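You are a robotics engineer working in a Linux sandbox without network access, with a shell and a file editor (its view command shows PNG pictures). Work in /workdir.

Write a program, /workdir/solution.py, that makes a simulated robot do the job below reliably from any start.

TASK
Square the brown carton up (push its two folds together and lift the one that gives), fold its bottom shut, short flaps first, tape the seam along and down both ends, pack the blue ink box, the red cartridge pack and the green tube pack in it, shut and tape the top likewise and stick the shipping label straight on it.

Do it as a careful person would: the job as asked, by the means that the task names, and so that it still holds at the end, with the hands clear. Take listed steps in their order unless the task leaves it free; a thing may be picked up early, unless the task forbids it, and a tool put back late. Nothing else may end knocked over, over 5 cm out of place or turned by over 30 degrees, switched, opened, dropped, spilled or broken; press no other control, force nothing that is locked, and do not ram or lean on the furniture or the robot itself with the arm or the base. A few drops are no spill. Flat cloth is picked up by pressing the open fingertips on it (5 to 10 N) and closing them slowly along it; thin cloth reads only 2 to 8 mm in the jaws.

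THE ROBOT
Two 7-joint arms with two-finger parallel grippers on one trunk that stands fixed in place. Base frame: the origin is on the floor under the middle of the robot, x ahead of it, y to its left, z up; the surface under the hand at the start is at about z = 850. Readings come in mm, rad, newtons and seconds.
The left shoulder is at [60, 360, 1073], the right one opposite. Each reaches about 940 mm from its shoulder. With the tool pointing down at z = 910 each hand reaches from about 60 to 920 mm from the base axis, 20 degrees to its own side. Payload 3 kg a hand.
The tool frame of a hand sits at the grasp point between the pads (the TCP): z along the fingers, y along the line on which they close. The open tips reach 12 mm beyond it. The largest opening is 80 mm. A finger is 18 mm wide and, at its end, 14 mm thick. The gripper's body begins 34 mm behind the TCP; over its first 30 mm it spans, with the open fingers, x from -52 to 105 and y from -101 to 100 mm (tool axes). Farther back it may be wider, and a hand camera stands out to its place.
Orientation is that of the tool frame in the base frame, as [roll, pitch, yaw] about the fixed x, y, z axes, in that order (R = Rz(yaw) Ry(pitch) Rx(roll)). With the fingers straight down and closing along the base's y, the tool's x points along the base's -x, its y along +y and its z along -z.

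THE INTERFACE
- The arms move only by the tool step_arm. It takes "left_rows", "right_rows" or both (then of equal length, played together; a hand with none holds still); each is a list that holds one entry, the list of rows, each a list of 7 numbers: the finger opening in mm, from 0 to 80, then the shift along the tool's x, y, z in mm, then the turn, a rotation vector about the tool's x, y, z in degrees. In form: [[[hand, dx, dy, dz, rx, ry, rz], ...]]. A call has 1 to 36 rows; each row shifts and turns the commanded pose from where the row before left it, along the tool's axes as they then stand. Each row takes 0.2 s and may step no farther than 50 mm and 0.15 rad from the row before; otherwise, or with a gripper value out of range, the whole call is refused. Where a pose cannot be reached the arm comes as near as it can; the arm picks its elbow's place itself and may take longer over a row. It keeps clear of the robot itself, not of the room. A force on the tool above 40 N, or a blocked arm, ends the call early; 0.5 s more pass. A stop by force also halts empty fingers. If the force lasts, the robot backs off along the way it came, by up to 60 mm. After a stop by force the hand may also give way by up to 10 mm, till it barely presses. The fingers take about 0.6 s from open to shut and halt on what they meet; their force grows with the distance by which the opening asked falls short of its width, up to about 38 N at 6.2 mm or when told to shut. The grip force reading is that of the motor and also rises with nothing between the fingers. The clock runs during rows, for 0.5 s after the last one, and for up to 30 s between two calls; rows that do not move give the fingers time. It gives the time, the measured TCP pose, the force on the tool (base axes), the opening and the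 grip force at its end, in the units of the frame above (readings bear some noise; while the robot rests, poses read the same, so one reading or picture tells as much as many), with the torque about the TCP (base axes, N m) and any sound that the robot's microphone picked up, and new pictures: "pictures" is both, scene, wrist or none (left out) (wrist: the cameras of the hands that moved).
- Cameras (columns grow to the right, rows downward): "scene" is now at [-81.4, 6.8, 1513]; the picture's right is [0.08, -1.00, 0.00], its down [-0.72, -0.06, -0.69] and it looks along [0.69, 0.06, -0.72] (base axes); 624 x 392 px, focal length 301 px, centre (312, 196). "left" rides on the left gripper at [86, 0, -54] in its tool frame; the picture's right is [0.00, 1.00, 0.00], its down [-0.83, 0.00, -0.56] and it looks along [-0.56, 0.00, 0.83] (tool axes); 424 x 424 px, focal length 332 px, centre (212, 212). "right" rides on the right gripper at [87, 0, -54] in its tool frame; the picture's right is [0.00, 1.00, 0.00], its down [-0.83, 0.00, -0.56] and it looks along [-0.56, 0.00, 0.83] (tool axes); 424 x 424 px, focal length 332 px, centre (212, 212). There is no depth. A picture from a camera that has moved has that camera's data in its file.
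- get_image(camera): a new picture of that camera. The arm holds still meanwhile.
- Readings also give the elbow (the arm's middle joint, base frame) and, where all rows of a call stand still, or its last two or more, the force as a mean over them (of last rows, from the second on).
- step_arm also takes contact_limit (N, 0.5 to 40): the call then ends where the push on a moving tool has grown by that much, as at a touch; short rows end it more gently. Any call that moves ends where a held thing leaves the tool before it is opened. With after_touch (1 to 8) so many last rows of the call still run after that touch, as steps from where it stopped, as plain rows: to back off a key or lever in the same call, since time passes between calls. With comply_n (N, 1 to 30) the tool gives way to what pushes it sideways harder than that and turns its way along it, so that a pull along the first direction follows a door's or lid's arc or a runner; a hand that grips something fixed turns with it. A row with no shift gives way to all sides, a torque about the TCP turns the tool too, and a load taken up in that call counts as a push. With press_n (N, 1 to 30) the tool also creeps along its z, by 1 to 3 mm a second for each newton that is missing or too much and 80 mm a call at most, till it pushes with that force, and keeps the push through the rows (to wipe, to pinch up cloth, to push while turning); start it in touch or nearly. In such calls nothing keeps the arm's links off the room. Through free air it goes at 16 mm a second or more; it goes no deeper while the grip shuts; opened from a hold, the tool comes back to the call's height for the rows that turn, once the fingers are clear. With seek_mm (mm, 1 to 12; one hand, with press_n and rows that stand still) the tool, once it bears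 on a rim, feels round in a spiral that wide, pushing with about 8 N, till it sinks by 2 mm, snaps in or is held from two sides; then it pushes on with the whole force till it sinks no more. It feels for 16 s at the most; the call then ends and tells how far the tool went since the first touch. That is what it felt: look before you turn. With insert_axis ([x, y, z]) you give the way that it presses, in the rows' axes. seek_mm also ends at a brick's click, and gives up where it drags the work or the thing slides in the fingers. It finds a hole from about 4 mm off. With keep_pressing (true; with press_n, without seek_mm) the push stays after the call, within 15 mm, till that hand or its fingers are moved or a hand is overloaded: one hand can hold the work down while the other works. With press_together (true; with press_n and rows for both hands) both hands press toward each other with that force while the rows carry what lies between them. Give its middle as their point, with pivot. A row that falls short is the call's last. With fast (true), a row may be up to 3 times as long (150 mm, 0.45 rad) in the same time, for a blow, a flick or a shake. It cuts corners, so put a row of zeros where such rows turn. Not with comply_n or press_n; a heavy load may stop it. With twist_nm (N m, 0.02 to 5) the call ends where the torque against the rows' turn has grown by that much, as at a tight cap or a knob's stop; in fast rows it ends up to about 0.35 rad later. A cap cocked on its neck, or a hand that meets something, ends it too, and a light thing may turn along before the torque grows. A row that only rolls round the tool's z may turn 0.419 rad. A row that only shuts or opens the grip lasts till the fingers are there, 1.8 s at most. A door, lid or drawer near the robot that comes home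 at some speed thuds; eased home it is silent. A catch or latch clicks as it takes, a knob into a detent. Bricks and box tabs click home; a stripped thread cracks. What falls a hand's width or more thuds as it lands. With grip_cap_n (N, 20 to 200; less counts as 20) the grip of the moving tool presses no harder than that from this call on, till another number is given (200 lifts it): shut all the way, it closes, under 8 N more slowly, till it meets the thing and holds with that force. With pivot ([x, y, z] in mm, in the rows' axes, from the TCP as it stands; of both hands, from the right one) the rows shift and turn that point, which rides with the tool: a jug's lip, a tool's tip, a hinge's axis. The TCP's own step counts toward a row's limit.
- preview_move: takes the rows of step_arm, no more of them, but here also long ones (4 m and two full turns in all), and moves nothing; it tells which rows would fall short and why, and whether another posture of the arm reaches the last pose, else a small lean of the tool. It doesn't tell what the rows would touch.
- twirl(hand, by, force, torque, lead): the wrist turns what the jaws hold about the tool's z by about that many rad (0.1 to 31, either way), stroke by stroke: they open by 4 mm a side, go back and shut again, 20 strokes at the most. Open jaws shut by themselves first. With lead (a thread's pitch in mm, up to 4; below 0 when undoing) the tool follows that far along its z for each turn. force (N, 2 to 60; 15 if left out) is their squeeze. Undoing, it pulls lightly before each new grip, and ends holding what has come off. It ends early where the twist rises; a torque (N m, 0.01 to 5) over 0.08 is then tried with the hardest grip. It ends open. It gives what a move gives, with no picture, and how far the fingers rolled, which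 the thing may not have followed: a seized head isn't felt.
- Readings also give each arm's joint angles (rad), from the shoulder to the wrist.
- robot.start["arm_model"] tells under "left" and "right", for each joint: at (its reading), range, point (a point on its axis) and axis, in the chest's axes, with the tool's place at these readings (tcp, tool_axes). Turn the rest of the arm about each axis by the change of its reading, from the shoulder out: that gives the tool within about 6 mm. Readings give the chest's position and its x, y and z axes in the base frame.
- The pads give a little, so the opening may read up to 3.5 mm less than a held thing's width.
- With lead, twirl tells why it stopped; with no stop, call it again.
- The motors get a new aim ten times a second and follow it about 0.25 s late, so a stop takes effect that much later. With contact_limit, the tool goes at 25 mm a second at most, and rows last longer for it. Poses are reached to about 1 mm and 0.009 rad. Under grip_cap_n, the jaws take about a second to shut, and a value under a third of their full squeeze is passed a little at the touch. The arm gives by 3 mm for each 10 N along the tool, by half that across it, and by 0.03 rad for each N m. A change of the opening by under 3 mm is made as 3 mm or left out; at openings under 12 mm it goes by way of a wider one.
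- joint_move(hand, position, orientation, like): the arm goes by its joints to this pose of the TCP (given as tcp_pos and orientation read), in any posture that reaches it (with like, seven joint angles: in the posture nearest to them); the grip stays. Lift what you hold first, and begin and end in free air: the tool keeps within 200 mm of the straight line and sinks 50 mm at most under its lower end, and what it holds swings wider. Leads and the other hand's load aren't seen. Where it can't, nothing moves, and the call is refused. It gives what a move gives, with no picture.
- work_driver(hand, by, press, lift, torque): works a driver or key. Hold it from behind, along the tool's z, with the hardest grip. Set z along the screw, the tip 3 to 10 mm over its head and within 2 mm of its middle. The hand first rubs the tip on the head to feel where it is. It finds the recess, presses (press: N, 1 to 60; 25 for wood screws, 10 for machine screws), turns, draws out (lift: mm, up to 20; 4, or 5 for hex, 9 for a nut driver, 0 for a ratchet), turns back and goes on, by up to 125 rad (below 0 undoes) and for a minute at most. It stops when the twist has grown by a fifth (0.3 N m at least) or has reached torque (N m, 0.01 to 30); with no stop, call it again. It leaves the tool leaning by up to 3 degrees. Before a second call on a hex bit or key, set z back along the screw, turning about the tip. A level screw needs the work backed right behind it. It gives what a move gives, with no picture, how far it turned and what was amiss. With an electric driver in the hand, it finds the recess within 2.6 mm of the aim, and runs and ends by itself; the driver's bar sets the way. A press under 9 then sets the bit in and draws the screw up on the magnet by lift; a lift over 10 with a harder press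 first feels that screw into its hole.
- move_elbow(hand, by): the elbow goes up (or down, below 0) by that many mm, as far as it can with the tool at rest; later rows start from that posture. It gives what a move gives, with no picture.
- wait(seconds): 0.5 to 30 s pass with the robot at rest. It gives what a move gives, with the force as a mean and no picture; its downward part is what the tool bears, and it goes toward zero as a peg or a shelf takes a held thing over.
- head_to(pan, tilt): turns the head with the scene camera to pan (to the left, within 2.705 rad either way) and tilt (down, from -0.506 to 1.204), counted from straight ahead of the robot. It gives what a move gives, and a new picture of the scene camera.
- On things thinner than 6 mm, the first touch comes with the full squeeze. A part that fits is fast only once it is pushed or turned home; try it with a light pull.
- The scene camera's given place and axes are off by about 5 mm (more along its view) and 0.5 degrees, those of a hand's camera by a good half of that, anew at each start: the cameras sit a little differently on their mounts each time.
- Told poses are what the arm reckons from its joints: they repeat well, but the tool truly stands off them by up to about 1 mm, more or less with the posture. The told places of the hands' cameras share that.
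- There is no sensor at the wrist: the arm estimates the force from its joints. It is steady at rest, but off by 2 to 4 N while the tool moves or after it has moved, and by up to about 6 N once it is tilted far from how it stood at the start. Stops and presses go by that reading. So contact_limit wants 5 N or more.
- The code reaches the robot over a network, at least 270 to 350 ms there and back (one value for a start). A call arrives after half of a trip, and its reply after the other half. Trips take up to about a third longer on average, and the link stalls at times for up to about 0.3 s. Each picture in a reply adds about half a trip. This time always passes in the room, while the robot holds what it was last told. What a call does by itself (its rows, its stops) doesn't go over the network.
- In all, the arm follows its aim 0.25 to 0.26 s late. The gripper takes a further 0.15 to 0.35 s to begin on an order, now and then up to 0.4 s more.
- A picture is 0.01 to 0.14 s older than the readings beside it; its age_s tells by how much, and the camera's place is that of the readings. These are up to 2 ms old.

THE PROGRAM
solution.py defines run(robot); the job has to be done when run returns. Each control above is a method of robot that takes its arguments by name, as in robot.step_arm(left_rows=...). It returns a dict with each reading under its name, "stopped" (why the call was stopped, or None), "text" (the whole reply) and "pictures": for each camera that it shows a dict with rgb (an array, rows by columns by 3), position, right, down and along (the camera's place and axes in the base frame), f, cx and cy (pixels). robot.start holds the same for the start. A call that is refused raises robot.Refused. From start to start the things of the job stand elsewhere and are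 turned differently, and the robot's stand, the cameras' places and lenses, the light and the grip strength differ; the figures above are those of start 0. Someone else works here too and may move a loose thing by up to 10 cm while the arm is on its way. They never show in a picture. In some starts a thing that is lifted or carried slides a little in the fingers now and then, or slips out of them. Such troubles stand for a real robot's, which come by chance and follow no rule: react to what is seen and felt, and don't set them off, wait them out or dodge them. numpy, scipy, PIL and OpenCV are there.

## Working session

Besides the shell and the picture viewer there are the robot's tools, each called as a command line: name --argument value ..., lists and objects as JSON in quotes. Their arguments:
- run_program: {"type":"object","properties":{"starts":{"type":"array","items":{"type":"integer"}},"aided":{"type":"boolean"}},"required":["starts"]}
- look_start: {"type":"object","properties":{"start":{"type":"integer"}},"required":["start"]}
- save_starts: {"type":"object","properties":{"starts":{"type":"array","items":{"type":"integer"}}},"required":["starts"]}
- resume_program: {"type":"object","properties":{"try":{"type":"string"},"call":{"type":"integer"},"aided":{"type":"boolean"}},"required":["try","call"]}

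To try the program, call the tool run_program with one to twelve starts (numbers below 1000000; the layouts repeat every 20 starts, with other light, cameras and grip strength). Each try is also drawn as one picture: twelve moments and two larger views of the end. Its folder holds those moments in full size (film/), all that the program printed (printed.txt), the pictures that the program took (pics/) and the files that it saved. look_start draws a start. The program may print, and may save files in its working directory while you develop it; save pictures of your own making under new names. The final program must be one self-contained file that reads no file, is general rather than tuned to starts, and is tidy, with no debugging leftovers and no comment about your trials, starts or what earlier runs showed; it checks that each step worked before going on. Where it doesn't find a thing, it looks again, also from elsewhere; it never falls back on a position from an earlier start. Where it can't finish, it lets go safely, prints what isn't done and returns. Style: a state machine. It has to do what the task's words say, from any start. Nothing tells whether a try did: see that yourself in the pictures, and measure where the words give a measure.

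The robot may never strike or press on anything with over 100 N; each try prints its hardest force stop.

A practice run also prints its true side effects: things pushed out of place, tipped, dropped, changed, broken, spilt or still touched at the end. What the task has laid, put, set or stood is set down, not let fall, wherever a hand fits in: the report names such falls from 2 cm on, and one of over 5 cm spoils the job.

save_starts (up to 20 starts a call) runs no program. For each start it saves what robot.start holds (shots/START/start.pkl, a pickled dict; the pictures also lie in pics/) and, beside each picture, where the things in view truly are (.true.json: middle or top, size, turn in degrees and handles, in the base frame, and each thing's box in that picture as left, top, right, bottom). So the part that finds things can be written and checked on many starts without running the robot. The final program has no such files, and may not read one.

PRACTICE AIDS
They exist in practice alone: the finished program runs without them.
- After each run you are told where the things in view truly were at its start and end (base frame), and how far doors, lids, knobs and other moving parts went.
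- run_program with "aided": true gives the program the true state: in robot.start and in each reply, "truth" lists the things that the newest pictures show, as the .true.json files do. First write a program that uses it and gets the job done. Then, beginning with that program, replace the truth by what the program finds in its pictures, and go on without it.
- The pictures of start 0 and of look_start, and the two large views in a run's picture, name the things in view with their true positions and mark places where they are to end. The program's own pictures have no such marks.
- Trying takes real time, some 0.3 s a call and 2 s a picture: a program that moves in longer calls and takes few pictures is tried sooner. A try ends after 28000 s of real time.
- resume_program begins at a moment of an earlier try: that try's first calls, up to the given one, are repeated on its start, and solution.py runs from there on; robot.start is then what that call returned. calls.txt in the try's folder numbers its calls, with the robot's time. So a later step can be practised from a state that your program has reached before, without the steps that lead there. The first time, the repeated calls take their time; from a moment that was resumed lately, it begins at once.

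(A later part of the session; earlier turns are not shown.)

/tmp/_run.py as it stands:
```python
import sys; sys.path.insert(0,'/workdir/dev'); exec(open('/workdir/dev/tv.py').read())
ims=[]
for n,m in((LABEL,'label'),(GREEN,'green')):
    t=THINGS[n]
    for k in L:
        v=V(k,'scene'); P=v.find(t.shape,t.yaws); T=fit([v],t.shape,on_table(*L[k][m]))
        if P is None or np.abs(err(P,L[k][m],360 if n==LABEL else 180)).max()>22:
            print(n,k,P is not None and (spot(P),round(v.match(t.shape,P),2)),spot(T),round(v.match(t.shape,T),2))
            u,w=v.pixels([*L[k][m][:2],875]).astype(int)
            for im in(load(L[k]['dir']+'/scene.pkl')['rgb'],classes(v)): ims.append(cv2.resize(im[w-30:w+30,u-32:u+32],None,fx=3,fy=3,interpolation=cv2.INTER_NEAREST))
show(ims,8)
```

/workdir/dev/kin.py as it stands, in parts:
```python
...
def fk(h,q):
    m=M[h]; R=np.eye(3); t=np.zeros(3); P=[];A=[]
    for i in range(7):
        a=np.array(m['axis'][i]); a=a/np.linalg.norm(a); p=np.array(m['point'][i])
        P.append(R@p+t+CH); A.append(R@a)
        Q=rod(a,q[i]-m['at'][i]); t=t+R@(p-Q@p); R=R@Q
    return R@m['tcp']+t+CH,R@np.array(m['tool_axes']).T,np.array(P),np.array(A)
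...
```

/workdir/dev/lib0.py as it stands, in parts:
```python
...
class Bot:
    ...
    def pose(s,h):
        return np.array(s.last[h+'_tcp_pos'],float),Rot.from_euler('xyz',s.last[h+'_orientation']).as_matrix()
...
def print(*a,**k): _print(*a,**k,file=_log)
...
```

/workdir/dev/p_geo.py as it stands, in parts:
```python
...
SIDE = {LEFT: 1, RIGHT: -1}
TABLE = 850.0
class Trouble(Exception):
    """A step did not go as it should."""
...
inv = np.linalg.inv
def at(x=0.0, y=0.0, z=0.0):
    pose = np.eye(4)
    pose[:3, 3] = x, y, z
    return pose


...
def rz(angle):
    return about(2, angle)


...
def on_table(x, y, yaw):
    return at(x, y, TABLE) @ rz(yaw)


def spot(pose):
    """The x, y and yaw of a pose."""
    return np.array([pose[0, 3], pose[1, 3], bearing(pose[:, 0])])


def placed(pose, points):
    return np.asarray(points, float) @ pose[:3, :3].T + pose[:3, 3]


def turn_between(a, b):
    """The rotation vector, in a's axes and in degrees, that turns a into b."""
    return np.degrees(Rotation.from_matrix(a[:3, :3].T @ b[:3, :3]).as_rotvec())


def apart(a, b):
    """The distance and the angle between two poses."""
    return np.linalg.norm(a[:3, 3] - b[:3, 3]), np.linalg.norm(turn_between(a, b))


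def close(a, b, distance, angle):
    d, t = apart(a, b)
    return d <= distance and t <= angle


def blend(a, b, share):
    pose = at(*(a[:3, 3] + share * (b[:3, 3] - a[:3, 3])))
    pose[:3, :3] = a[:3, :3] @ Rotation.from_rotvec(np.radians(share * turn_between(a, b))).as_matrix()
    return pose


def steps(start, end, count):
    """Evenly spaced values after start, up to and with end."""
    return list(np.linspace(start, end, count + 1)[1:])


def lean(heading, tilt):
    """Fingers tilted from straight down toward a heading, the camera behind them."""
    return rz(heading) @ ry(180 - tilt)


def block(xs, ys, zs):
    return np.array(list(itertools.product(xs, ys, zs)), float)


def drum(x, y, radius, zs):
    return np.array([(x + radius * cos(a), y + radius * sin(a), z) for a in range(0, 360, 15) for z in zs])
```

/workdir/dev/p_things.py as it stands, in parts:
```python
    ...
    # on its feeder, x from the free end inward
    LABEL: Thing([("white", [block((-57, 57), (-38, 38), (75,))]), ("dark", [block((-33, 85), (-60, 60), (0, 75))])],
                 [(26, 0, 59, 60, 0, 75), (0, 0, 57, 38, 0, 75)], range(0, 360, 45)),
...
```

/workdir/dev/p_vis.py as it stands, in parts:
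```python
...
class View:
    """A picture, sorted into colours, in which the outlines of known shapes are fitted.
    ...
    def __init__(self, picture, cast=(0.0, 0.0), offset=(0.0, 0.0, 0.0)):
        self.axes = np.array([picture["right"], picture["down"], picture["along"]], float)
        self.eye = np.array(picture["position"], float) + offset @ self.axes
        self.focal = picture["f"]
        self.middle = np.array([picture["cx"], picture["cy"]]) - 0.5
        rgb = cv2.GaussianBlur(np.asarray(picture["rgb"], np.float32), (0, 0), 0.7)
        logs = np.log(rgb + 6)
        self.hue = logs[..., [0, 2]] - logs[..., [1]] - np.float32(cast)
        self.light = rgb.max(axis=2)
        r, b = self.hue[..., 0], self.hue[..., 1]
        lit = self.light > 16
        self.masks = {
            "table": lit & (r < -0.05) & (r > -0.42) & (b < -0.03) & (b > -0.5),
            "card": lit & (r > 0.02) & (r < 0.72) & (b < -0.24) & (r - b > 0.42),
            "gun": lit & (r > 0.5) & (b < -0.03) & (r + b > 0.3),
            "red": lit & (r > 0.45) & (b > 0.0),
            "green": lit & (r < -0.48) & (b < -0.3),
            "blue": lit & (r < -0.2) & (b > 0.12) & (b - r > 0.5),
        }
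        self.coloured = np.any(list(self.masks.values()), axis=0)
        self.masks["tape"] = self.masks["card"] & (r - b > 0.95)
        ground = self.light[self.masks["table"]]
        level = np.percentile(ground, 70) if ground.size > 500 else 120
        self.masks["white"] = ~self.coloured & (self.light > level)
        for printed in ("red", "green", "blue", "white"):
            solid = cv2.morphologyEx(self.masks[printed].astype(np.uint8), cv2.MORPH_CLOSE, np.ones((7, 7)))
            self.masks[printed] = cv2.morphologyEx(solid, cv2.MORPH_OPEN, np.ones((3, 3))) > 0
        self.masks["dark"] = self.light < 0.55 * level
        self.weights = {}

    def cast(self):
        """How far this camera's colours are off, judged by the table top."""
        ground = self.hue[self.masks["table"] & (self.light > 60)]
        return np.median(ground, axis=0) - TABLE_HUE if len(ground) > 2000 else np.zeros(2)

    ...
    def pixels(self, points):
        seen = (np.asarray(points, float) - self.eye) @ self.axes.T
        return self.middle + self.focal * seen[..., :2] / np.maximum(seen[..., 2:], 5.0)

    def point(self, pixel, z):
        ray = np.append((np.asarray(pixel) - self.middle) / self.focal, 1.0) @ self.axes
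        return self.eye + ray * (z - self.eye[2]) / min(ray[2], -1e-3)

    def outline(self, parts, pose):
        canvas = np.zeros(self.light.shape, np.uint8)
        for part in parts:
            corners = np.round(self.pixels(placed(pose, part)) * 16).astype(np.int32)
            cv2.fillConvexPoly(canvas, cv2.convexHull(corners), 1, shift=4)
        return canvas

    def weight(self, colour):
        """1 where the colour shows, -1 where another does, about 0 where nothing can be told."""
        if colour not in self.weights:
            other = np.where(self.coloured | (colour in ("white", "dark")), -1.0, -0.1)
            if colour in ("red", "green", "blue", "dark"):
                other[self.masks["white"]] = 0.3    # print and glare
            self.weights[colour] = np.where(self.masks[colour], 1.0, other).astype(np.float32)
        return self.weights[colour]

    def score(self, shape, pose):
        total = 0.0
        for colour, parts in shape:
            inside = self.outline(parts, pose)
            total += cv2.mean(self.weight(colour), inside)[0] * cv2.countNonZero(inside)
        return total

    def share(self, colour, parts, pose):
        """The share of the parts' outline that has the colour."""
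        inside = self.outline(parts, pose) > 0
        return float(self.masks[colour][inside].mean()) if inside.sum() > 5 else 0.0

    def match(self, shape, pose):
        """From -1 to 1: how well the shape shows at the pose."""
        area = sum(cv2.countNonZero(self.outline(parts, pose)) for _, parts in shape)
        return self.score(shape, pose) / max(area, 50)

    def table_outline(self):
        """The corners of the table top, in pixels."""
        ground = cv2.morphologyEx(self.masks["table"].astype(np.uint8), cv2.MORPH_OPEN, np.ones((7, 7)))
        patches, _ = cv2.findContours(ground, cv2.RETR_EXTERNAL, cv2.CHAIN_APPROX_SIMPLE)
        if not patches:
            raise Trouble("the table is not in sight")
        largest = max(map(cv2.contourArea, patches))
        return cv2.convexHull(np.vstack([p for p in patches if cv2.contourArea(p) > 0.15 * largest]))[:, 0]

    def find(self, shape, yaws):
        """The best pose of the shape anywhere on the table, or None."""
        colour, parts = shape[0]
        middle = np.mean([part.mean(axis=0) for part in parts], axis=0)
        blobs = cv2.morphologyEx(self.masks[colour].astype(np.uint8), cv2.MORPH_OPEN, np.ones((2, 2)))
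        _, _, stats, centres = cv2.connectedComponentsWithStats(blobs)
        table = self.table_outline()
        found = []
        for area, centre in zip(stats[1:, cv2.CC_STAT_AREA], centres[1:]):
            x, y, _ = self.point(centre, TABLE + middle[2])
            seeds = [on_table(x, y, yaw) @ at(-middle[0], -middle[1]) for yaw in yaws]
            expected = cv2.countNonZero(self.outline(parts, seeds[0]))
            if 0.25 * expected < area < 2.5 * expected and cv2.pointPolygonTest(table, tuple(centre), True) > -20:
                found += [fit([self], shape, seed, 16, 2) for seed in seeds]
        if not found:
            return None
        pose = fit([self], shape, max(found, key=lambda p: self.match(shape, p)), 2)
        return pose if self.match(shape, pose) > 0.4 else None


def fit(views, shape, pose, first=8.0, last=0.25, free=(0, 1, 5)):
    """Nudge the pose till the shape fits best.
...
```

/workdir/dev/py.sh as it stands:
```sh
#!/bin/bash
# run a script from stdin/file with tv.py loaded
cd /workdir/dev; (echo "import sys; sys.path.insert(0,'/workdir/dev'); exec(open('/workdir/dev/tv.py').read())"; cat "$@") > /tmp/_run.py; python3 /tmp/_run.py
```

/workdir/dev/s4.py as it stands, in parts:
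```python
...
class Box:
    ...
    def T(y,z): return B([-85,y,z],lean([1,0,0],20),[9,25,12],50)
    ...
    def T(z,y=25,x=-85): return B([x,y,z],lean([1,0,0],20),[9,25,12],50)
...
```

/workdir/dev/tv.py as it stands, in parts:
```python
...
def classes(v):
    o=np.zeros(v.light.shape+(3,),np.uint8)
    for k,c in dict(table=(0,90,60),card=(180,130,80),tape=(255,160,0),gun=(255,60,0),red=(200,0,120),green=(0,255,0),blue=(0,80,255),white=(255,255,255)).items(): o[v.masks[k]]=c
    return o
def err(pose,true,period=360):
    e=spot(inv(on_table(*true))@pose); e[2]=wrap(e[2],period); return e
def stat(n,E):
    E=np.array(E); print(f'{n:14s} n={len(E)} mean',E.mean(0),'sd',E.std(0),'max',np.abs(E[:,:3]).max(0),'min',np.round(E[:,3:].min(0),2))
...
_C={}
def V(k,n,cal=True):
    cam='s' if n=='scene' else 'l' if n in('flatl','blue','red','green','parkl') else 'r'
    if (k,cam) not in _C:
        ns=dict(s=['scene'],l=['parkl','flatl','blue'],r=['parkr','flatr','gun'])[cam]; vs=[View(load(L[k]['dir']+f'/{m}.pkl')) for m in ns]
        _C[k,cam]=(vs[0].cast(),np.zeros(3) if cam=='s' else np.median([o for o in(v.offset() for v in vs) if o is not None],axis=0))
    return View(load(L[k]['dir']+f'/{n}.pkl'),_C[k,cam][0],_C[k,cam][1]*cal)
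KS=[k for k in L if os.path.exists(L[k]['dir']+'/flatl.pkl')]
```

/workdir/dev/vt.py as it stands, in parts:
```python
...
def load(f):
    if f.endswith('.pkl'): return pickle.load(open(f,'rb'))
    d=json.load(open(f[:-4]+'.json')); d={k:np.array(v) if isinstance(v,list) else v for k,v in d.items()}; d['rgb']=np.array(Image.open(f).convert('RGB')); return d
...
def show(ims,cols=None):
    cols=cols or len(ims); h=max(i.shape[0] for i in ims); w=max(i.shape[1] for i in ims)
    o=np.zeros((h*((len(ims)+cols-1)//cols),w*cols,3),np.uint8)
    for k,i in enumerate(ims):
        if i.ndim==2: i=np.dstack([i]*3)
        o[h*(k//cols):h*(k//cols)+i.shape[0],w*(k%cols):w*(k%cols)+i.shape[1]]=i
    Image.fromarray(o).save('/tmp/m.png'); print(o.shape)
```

View /tmp/m.png

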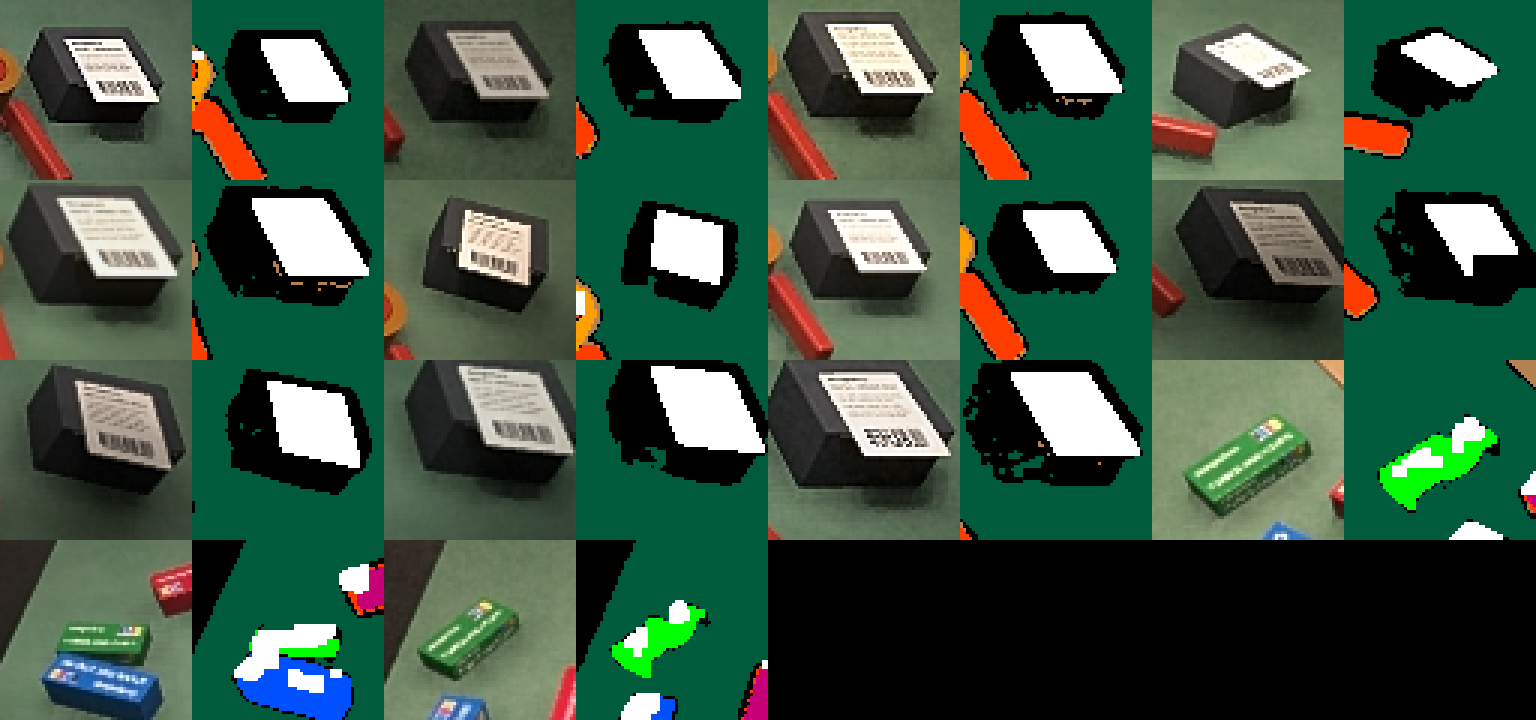

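```bash
cd /workdir/dev; python3 - <<'E'
s=open('p_vis.py').read()
i=s.index('        ground = self.light[self.masks["table"]]'); j=s.index('        for printed in')
s=s[:i]+'''        ground = self.masks["table"] + np.float32(0.002)
        level = cv2.blur(ground * self.light, (101, 101)) / cv2.blur(ground, (101, 101))
        self.masks["white"] = ~self.coloured & (self.light > 0.95 * level)
'''+s[j:]
s=s.replace('self.light < 0.55 * level','~self.coloured & ~self.masks["white"]')
s=s.replace('(r < -0.48) & (b < -0.3)','(r < -0.4) & (b < -0.35)')
s=s.replace('''expected < area < 2.5 * expected and cv2.pointPolygonTest(table, tuple(centre), True) > -20:
                found += [fit([self], shape, seed, 16, 2) for seed in seeds]
''','''expected < area < 2.5 * expected and inside(table, (x, y)) > 0:
                found += [fit([self], shape, seed, 16, 2) for seed in seeds]
''')
s=s.replace('''table_outline(self):
        """The corners of the table top, in pixels."""''','''table(self):
        """The corners of the table top, as far as it shows."""''').replace('self.table_outline()','self.table()')
s=s.replace('''        return cv2.convexHull(np.vstack([p for p in patches if cv2.contourArea(p) > 0.15 * largest]))[:, 0]
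''','''        corners = cv2.convexHull(np.vstack([p for p in patches if cv2.contourArea(p) > 0.15 * largest]))
        return np.array([self.point(corner, TABLE)[:2] for corner in corners[:, 0]], np.float32)
''')
s=s.replace('''            inside = self.outline(parts, pose)
            total += cv2.mean(self.weight(colour), inside)[0] * cv2.countNonZero(inside)''','''            area = self.outline(parts, pose)
            total += cv2.mean(self.weight(colour), area)[0] * cv2.countNonZero(area)''')
s=s.replace('''        inside = self.outline(parts, pose) > 0
        return float(self.masks[colour][inside].mean()) if inside.sum() > 5 else 0.0''','''        area = self.outline(parts, pose) > 0
        return float(self.masks[colour][area].mean()) if area.sum() > 5 else 0.0''')
open('p_vis.py','w').write(s)
s=open('p_geo.py').read().rstrip('\n')+'''


def inside(polygon, point):
    """How far a point lies within the polygon, seen from above."""
    return cv2.pointPolygonTest(polygon, (float(point[0]), float(point[1])), True)


'''
open('p_geo.py','w').write(s)
E
cat > tscene.py <<'E'
N={CARTON:'flat',GUN:'gun',LABEL:'label',LEAFLET:'leaf',BLUE:'blue',RED:'red',GREEN:'green'}
for n,t in THINGS.items():
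    E=[]
    for k in L:
        v=V(k,'scene'); P=v.find(t.shape,t.yaws)
        if P is None: print('miss',n,k); continue
        if N[n] in L[k]: E.append([*err(P,L[k][N[n]],360 if n in(GUN,LABEL,LEAFLET) else 180),v.match(t.shape,P)])
    stat(n[:12],E)
    if n==LEAFLET: continue
    E=[]
    for k in KS:
        if (n,k)==(LABEL,0): continue
        vs=[V(k,m) for m in(['flatl','flatr'] if n==CARTON else [N[n]])]; p=fit(vs,t.shape,on_table(*L[k][N[n]])@at(14,-12)@rz(8),16); E.append([*err(p,L[k][N[n]]),vs[0].match(t.shape,p)])
    stat(' wrist',E)
E
./py.sh tscene.py; ./py.sh <<'E'
for k in (0,1,2,4,13,14,16): print(k,cv2.approxPolyDP(V(k,'scene').table(),25,True)[:,0].astype(int).tolist())
E
```

```text
carton         n=20 mean [1.5 1.6 0.7 1. ] sd [5.8 5.4 0.6 0. ] max [15.4 11.3  1.7] min [0.9]
 wrist         n=15 mean [ 0.2  0.9 -0.5  0.9] sd [1.9 0.9 0.5 0. ] max [4.6 2.6 1.2] min [0.9]
tape gun       n=20 mean [4.7 2.4 1.7 0.6] sd [7.1 6.6 1.1 0. ] max [20.8 14.   4.3] min [0.6]
 wrist         n=15 mean [ 0.2 -0.5  0.5  0.8] sd [0.7 0.7 0.3 0. ] max [2.4 1.9 1. ] min [0.8]
miss shipping label 0
miss shipping label 9
shipping lab   n=18 mean [-86.6 567.6 -59.1   0.6] sd [254.1 588.1  63.    0.2] max [ 915.4 1368.5  179.4] min [0.4]
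 wrist         n=14 mean [-0.8 -0.   0.   0.6] sd [1.1 0.8 0.4 0. ] max [2.4 1.7 0.8] min [0.5]
leaflet        n=15 mean [-87.3   1.2  -0.3   0.9] sd [8.7 6.5 1.  0. ] max [103.3  12.8   2.5] min [0.8]
blue ink box   n=20 mean [-0.8  5.4  0.1  0.8] sd [6.2 5.8 2.2 0.1] max [15.4 15.9  5. ] min [0.7]
 wrist         n=15 mean [-0.4  0.2 -0.   0.6] sd [1.5 1.2 0.3 0.1] max [3.2 2.1 0.6] min [0.5]
miss red cartridge pack 8
red cartridg   n=19 mean [ 2.8 -1.9  0.9  0.6] sd [9.5 9.5 6.8 0.1] max [19.9 17.2 20. ] min [0.5]
 wrist         n=15 mean [-0.3 -0.3  0.1  0.6] sd [1.2 1.1 0.3 0.1] max [2.7 1.9 0.7] min [0.5]
miss green tube pack 5
green tube p   n=19 mean [-1.2  1.   1.2  0.7] sd [ 7.5 10.2  3.1  0.1] max [18.8 24.9  7.5] min [0.4]
 wrist         n=15 mean [-0.4 -0.3  0.   0.4] sd [1.4 1.2 0.7 0.3] max [3.1 2.4 1.4] min [-0.1]
0 [[1613, -327], [1148, -772], [836, -509], [139, 218], [648, 702], [1599, -259]]
1 [[1047, 451], [1028, -968], [360, -966], [333, -936], [339, 439]]
2 [[1047, -981], [398, -983], [346, -939], [346, 445], [1047, 450]]
4 [[1635, -324], [1174, -788], [816, -490], [143, 215], [649, 703], [1606, -253]]
13 [[1065, -975], [477, -977], [440, -942], [438, 359], [693, 457], [1153, 457], [1152, -771]]
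14 [[932, -1067], [398, -1061], [292, -965], [295, 390], [996, 395], [1016, -1015]]
16 [[255, 457], [931, 446], [906, -969], [658, -979], [232, -687]]
```

```bash
cd /workdir/dev; ./py.sh <<'E'
ims=[]
t=THINGS[LABEL]
for k in (0,1,2,3,5,9):
    v=V(k,'scene'); P=v.find(t.shape,t.yaws); T=fit([v],t.shape,on_table(*L[k]['label']))
    print(k,P is not None and (spot(P),round(v.match(t.shape,P),2)),spot(T),round(v.match(t.shape,T),2))
    if k in(0,1,9): ims.append(classes(v))
show(ims,3)
E
```

```text
0 False [ 913.7 -377.4   73. ] 0.36
1 (array([ 569. , -481.8,    0. ]), 0.49) [ 569.5 -482.     0. ] 0.49
2 (array([ 612.6,  743. , -102. ]), 0.78) [ 603.5 -508.2   -0.3] 0.46
3 (array([614.6, 727.4, -90.7]), 0.84) [ 591.  -489.    -0.3] 0.49
5 (array([ 594.2, -518. ,  -33. ]), 0.44) [ 593.6 -519.3  -32.1] 0.44
9 False [ 708.6 -563.8  -22.9] 0.4
(392, 1872, 3)
```

View /tmp/m.png

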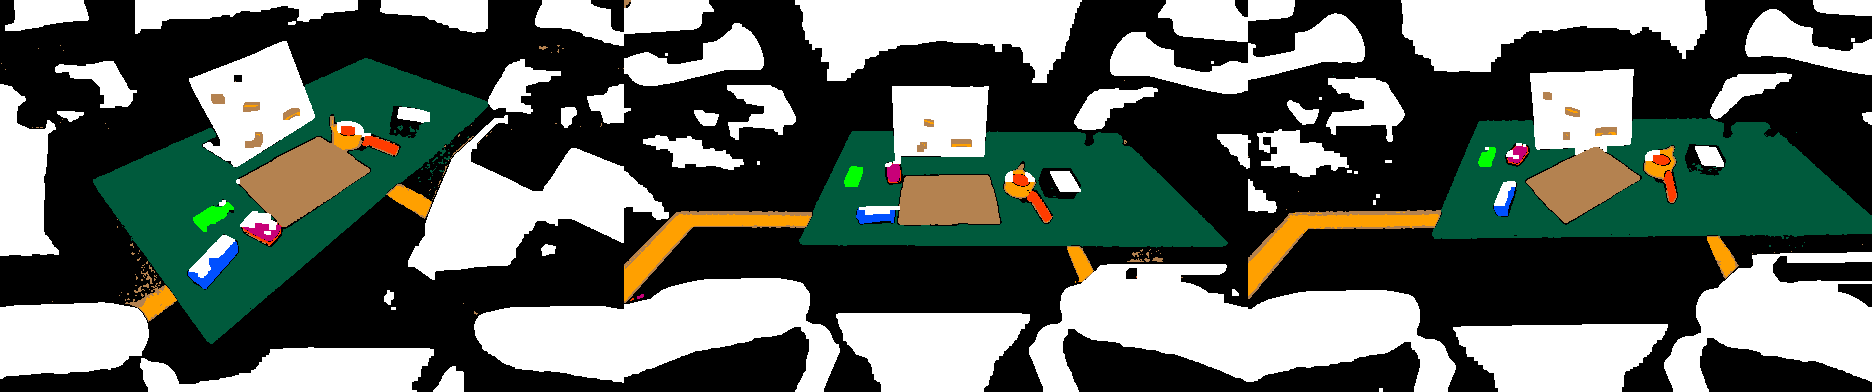

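```bash
cd /workdir/dev; python3 - <<'E'
s=open('p_vis.py').read()
i=s.index('        ground = self.masks["table"] + np'); j=s.index('        for printed in')
s=s[:i]+'''        ground = self.masks["table"].astype(np.float32)
        overall = ((ground * self.light).sum() + 120) / (ground.sum() + 1)
        level = (cv2.blur(ground * self.light, (101, 101)) + 0.1 * overall) / (cv2.blur(ground, (101, 101)) + 0.1)
        self.masks["white"] = ~self.coloured & (self.light > level)
'''+s[j:]
s=s.replace('~self.coloured & ~self.masks["white"]','~self.masks["white"] & (~self.coloured | (self.light < 0.55 * level))')
s=s.replace(''' and inside(table, (x, y)) > 0:
                found += [fit([self], shape, seed, 16, 2) for seed in seeds]
''',''' and inside(table, (x, y)) > 0:
                found += [fit([self], shape, seed, 16, 2) for seed in seeds]
        found = [pose for pose in found if inside(table, pose[:, 3]) > 0]
''').replace('0.25 * expected','0.15 * expected').replace('self.match(shape, pose) > 0.4','self.match(shape, pose) > 0.3')
open('p_vis.py','w').write(s)
E
sed -i 's/block((-33, 85), (-60, 60), (0, 75))/block((-28, 85), (-54, 54), (0, 72))/' p_things.py; ./py.sh tscene.py | tail -n +5
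```

```text
shipping lab   n=20 mean [ 0.1  1.8 -0.4  0.7] sd [7.  7.5 0.9 0. ] max [15.3 15.6  2.8] min [0.7]
 wrist         n=14 mean [-1.   0.2  0.   0.7] sd [1.1 0.8 0.3 0. ] max [2.7 2.  0.7] min [0.7]
leaflet        n=15 mean [-87.9   1.2  -0.2   0.9] sd [8.  6.2 1.1 0. ] max [102.3  13.    2.5] min [0.8]
blue ink box   n=20 mean [-0.5  5.5 -0.   0.8] sd [6.2 5.9 2.6 0.1] max [15.4 15.9  5.7] min [0.7]
 wrist         n=15 mean [-0.3  0.2  0.   0.6] sd [1.6 1.2 0.3 0.1] max [3.2 2.1 0.6] min [0.5]
miss red cartridge pack 8
red cartridg   n=19 mean [ 2.6 -2.   1.2  0.6] sd [9.8 9.7 7.5 0.1] max [19.9 18.6 20.6] min [0.5]
 wrist         n=15 mean [-0.3 -0.2 -0.   0.6] sd [1.2 1.  0.5 0.1] max [2.7 1.9 1. ] min [0.4]
miss green tube pack 5
green tube p   n=19 mean [-1.3  1.   1.1  0.7] sd [ 7.4 10.2  3.1  0.1] max [18.8 24.9  7.5] min [0.4]
 wrist         n=15 mean [-0.4 -0.3  0.   0.4] sd [1.4 1.2 0.7 0.3] max [3.1 2.4 1.4] min [-0.1]
```

```bash
cd /workdir/dev; python3 - <<'E'
s=open('p_vis.py').read()
s=s.replace('np.where(self.coloured | (colour','np.where(self.masks["table"] | self.masks["card"] | (colour')
s=s.replace('1 where the colour shows, -1 where another does, about 0 where nothing can be told.','1 where the colour shows, -1 on the background, about 0 on what may stand in front.')
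s=s.replace('self.coloured','coloured').replace('(r > 0.45) & (b > 0.0)','(r > 0.45) & (b > -0.04)')
open('p_vis.py','w').write(s)
E
./py.sh tscene.py | cut -c1-130; cat ../runs/034_start1/calls.txt | head -8; python3 -c "
import pickle; d=pickle.load(open('/workdir/shots/3/start.pkl','rb')); print([k for k in d]); print(d['arm_model']['right']['range'],list(d['arm_model']['right']))"
```

```text
carton         n=20 mean [1.5 1.6 0.7 1. ] sd [5.8 5.4 0.6 0. ] max [15.4 11.3  1.7] min [0.9]
 wrist         n=15 mean [ 0.2  0.8 -0.5  0.9] sd [1.9 0.9 0.6 0. ] max [4.6 2.6 1.2] min [0.9]
tape gun       n=20 mean [4.7 2.4 1.7 0.6] sd [7.1 6.6 1.1 0. ] max [20.8 14.   4.3] min [0.6]
 wrist         n=15 mean [ 0.2 -0.5  0.5  0.8] sd [0.7 0.7 0.3 0. ] max [2.4 1.9 1. ] min [0.8]
shipping lab   n=20 mean [ 0.1  1.8 -0.4  0.7] sd [7.  7.5 0.9 0. ] max [15.3 15.6  2.8] min [0.7]
 wrist         n=14 mean [-1.   0.2  0.   0.7] sd [1.1 0.8 0.3 0. ] max [2.7 2.  0.7] min [0.7]
leaflet        n=15 mean [-87.8   1.3  -0.2   0.9] sd [7.9 6.2 1.1 0. ] max [101.7  13.    2.5] min [0.8]
blue ink box   n=20 mean [-0.4  5.6 -0.2  0.8] sd [6.7 5.9 2.2 0.1] max [19.4 15.9  5.2] min [0.7]
 wrist         n=15 mean [-0.4  0.2 -0.   0.6] sd [1.5 1.2 0.3 0.1] max [3.2 2.1 0.6] min [0.5]
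miss red cartridge pack 8
red cartridg   n=19 mean [ 2.1 -0.5  0.5  0.7] sd [7.3 8.6 3.4 0. ] max [18.6 14.4  7.9] min [0.6]
 wrist         n=15 mean [-0.2 -0.3 -0.   0.7] sd [1.3 1.  0.3 0.1] max [2.7 1.8 0.7] min [0.5]
green tube p   n=20 mean [-0.5 -0.3  1.4  0.7] sd [ 7.4 11.1  3.1  0.1] max [18.8 24.8  9.5] min [0.4]
 wrist         n=15 mean [-0.2 -0.2 -0.   0.4] sd [1.2 1.1 0.6 0.3] max [2.2 2.4 1.4] min [-0.1]
1 2.9 s step_arm
2 4.4 s head_to
3 4.9 s get_image
4 8.8 s step_arm
5 9.1 s get_image
6 9.7 s get_image
7 13.8 s step_arm
8 14.2 s get_image
['stopped', 'text', 'clock', 'left_tcp_pos', 'left_orientation', 'left_force', 'left_wrist_torque', 'left_finger_gap', 'left_gripper_force', 'left_joint angles', 'left_elbow', 'right_tcp_pos', 'right_orientation', 'right_force', 'right_wrist_torque', 'right_finger_gap', 'right_gripper_force', 'right_joint angles', 'right_elbow', 'chest position', 'chest axes', 'head pan, tilt', 'pictures', 'arm_model']
[[-2.86234, 2.86234], [-1.72788, 1.72788], [-2.86234, 2.86234], [0.10472, 3.03687], [-2.86234, 2.86234], [-0.57596, 3.12414], [-3.64774, 2.07694]] ['at', 'range', 'point', 'axis', 'slides', 'tcp', 'tool_axes']
```

```bash
cd /workdir/dev; ./py.sh <<'E'
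np.set_printoptions(precision=2)
for k in L:
    v=V(k,'scene'); o=[]
    for n,m in((RED,'red'),(GUN,'gun')):
        a=(v.outline(THINGS[n].shape[0][1],on_table(*L[k][m]))>0)&(v.hue[...,0]>.6)&(v.hue[...,1]>-.5); h=v.hue[a]; o+=[np.median(h[:,0]),*np.percentile(h[:,1],(20,50,80))]
    if k in(0,1,2,8,9,12,15,16): print(k,np.array(o),_C[k,'s'][0])
v=V(8,'scene'); t=THINGS[RED]; T=fit([v],t.shape,on_table(*L[8]['red'])); print(v.match(t.shape,T),v.share('red',t.shape[0][1],T),inside(v.table(),T[:,3]))
E
```

```text
0 [ 1.11  0.02  0.17  0.29  1.01 -0.31 -0.26 -0.19] [ 0.05 -0.02]
1 [ 1.15  0.08  0.18  0.35  1.09 -0.3  -0.24 -0.21] [-0.01  0.03]
2 [ 1.05  0.01  0.11  0.19  1.12 -0.33 -0.27 -0.21] [ 0.01 -0.03]
8 [ 1.03  0.01  0.15  0.29  1.08 -0.29 -0.25 -0.22] [ 0.04 -0.05]
9 [ 1.08 -0.01  0.11  0.21  1.11 -0.3  -0.24 -0.21] [-0.05  0.  ]
12 [ 1.1   0.03  0.14  0.3   1.1  -0.3  -0.24 -0.2 ] [ 0.04 -0.01]
15 [ 1.07  0.01  0.12  0.23  1.07 -0.3  -0.24 -0.21] [0.   0.02]
16 [ 1.19  0.06  0.17  0.34  1.11 -0.29 -0.23 -0.2 ] [ 0.04 -0.02]
0.5664772735908628 0.5852272727272727 -23.6925763859539
```

```bash
cd /workdir/dev; sed -i 's/> 0.15 \* largest/> 0.01 * largest/; s/inside(table, (x, y)) > 0/inside(table, (x, y)) > -40/; s/inside(table, pose\[:, 3\]) > 0/inside(table, pose[:, 3]) > -40/; s/(r > 0.5) & (b < -0.03)/(r > 0.5) \& (b < -0.06)/; s/(r > 0.45) & (b > -0.04)/(r > 0.45) \& (b > -0.06)/' p_vis.py; ./py.sh tscene.py | grep -v wrist | cut -c1-130
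cat > p_arm.py <<'E'
# --------------------------------------------------------------------------- arms

DOWN = lean(0, 0)
FRONT_EDGE, BACK_EDGE = at(-9, 0, -12), at(9, 0, -12)    # from an edge of the fingertips to the TCP
PARKED = {hand: at(420, 430 * SIDE[hand], 1200) @ DOWN for hand in HANDS}
REST_JOINTS = [0.0, 0.0, 0.0, 2.0, 0.0, 1.3, 0.0]
HAND_BODY = np.vstack([cloud((-20, 20), (-102, 102), (-110, -34)), cloud((-52, -28), (-17, 17), (-80, -45)),
                       cloud((72, 105), (-15, 15), (-82, -50)), cloud((-44, 44), (-44, 44), (-250, -110))])


def hand_points(pose, opening=80.0):
    """Points all over a hand, for judging the room it needs."""
    fingers = [cloud((-9, 9), (side * opening / 2, side * (opening / 2 + thickness)), depth)
               for side in (1, -1) for thickness, depth in ((14, (-8, 12)), (24, (-34, -24)))]
    return placed(pose, np.vstack([HAND_BODY] + fingers))


def strain(hand, pose):
    """By how much a pose puts the wrist uncomfortably near to or far from the shoulder."""
    reach = np.linalg.norm(placed(pose, (0, 0, -212)) - (60, 360 * SIDE[hand], 1073))
    return max(0.0, 310 - reach, reach - 740)


class Arms:
    """Moves the hands through lists of poses, and keeps the latest readings."""

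    def __init__(self, robot):
        self.robot = robot
        self.reading = robot.start
        self.aim = {hand: self.pose(hand) for hand in HANDS}
        self.opening = {hand: 80.0 for hand in HANDS}
        self.heard = ""

    def pose(self, hand):
        pose = at(*self.reading[hand + "_tcp_pos"])
        pose[:3, :3] = Rotation.from_euler("xyz", self.reading[hand + "_orientation"]).as_matrix()
        return pose

    def gap(self, hand):
        return self.reading[hand + "_finger_gap"]

    def force(self, hand):
        return np.array(self.reading[hand + "_force"])

    def give(self, hand):
        """How far the hand is pushed off its aim."""
        return self.pose(hand)[:3, 3] - self.aim[hand][:3, 3]

    def call(self, control, **arguments):
        try:
            reply = getattr(self.robot, control)(**arguments)
        except self.robot.Refused as refusal:
            raise Trouble(f"{control} was refused: {refusal}") from refusal
        if "left_tcp_pos" in reply:
            self.reading = reply
        self.heard += " ".join(line for line in reply["text"].splitlines() if line.startswith("heard"))
        return reply

    def rows(self, paths, step, turn):
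        poses = {hand: [self.aim[hand]] for hand in paths}
        for index in range(max(map(len, paths.values()))):
            legs = {hand: (poses[hand][-1], path[min(index, len(path) - 1)]) for hand, path in paths.items()}
            count = max(1, int(np.ceil(np.max([np.divide(apart(*leg), (step, turn)) for leg in legs.values()]))))
            for hand, leg in legs.items():
                poses[hand] += [blend(*leg, share) for share in steps(0, 1, count)]
        return {hand: [[self.opening[hand], *map(float, (inv(a) @ b)[:3, 3]), *map(float, turn_between(a, b))]
                       for a, b in zip(way, way[1:])] for hand, way in poses.items()}

    def move(self, paths, step=40.0, opening=None, settle=0, **options):
        """Play a path for each given hand, in step with one another, at so many mm a row."""
        if opening is not None:
            self.opening.update({hand: float(np.clip(opening, 0, 80)) for hand in paths})
        rows = self.rows({hand: path + path[-1:] * settle for hand, path in paths.items()}, step, 8.0)
        for first in range(0, max(map(len, rows.values())), 36):
            reply = self.call("step_arm", **{hand + "_rows": [rows[hand][first:first + 36]] for hand in rows}, **options)
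            if reply["stopped"] or "short by" in reply["text"]:
                self.aim.update({hand: self.pose(hand) for hand in paths})
                raise Trouble(reply["stopped"] or "a pose is out of reach")
        self.aim.update({hand: path[-1] for hand, path in paths.items()})

    def grip(self, hand, opening):
        self.move({hand: [self.aim[hand]]}, opening=opening, settle=1)

    def rise(self, hands, height, step=40.0):
        """Go straight up to at least that height."""
        paths = {hand: [at(z=height - self.aim[hand][2, 3]) @ self.aim[hand]]
                 for hand in hands if self.aim[hand][2, 3] < height - 1}
        if paths:
            self.move(paths, step)

    def swing(self, hand, pose, joints=REST_JOINTS):
        """Go by the joints to a pose in free air, in the posture nearest to the given one."""
        reply = self.call("joint_move", hand=hand, position=pose[:3, 3].tolist(), like=list(map(float, joints)),
                          orientation=Rotation.from_matrix(pose[:3, :3]).as_euler("xyz").tolist())
        self.aim[hand] = self.pose(hand)
        if reply["stopped"]:
            raise Trouble(reply["stopped"])

    def park(self, hands=HANDS):
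        self.rise(hands, 1150)
        for hand in hands:
            if not close(self.aim[hand], PARKED[hand], 5, 2):
                self.swing(hand, PARKED[hand])


class Cameras:
    """Takes pictures, and learns each camera's colour cast and offset from them."""

    def __init__(self, arms):
        self.arms = arms
        self.casts = {camera: [] for camera in (*HANDS, "scene")}
        self.offsets = {camera: [] for camera in self.casts}

    def look(self, camera):
        picture = self.arms.call("get_image", camera=camera)["pictures"][camera]
        casts, offsets = self.casts[camera], self.offsets[camera]
        plain = View(picture)
        cast = plain.cast()
        offset = plain.offset() if camera in HANDS and self.arms.gap(camera) > 79.5 else None
        casts += [] if cast is None else [cast]
        offsets += [] if offset is None else [offset]
        return View(picture, np.median(casts or [(0, 0)], axis=0), np.median(offsets or [(0, 0, 0)], axis=0))


E
python3 - <<'E'
s=open('p_vis.py').read()
s=s.replace('if len(ground) > 2000 else np.zeros(2)','if len(ground) > 15000 else None')
open('p_vis.py','w').write(s)
s=open('p_geo.py').read()
s=s.replace('''def drum(''','''def cloud(*spans):
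    """Points 25 mm apart at most throughout a box."""
    return block(*(np.linspace(low, high, 2 + int(abs(high - low) // 25)) for low, high in spans))


def drum(''')
open('p_geo.py','w').write(s)
E
./py.sh <<'E'
from kin import fk
p,R,P,A=fk('right',[0,0,0,2,0,1.3,0]); print((P-p)@R)
for k in L: print(k,View(load(L[k]['dir']+'/scene.pkl')).cast() is not None,end=' ')
E
```

```text
carton         n=20 mean [1.5 1.6 0.7 1. ] sd [5.8 5.4 0.6 0. ] max [15.4 11.3  1.7] min [0.9]
tape gun       n=20 mean [4.7 2.4 1.7 0.6] sd [7.1 6.6 1.1 0. ] max [20.8 14.   4.3] min [0.6]
shipping lab   n=20 mean [ 0.1  1.8 -0.4  0.7] sd [7.  7.5 0.9 0. ] max [15.3 15.6  2.8] min [0.7]
leaflet        n=15 mean [-87.8   1.3  -0.2   0.9] sd [7.9 6.2 1.1 0. ] max [101.7  13.    2.5] min [0.8]
blue ink box   n=20 mean [-0.4  5.6 -0.2  0.8] sd [6.7 5.9 2.2 0.1] max [19.4 15.9  5.2] min [0.7]
red cartridg   n=20 mean [ 1.2 -0.1  1.3  0.7] sd [7.7 8.2 3.  0. ] max [18.4 14.4  6.1] min [0.6]
green tube p   n=20 mean [-0.5 -0.3  1.4  0.7] sd [ 7.4 11.1  3.1  0.1] max [18.8 24.8  9.5] min [0.4]
[[ 511.6   -0.1   94.8]
 [ 511.6   -0.1   94.8]
 [ 561.5    0.  -217.3]
 [ 480.    -0.  -230.2]
 [  88.    -0.1 -207. ]
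 [  88.    -0.1 -207. ]
 [  -0.    -0.1 -100. ]]
0 True 1 True 2 True 3 True 4 True 5 True 6 True 7 True 8 True 9 True 10 True 11 True 12 True 13 True 14 True 15 True 16 True 17 True 18 True 19 True 
```

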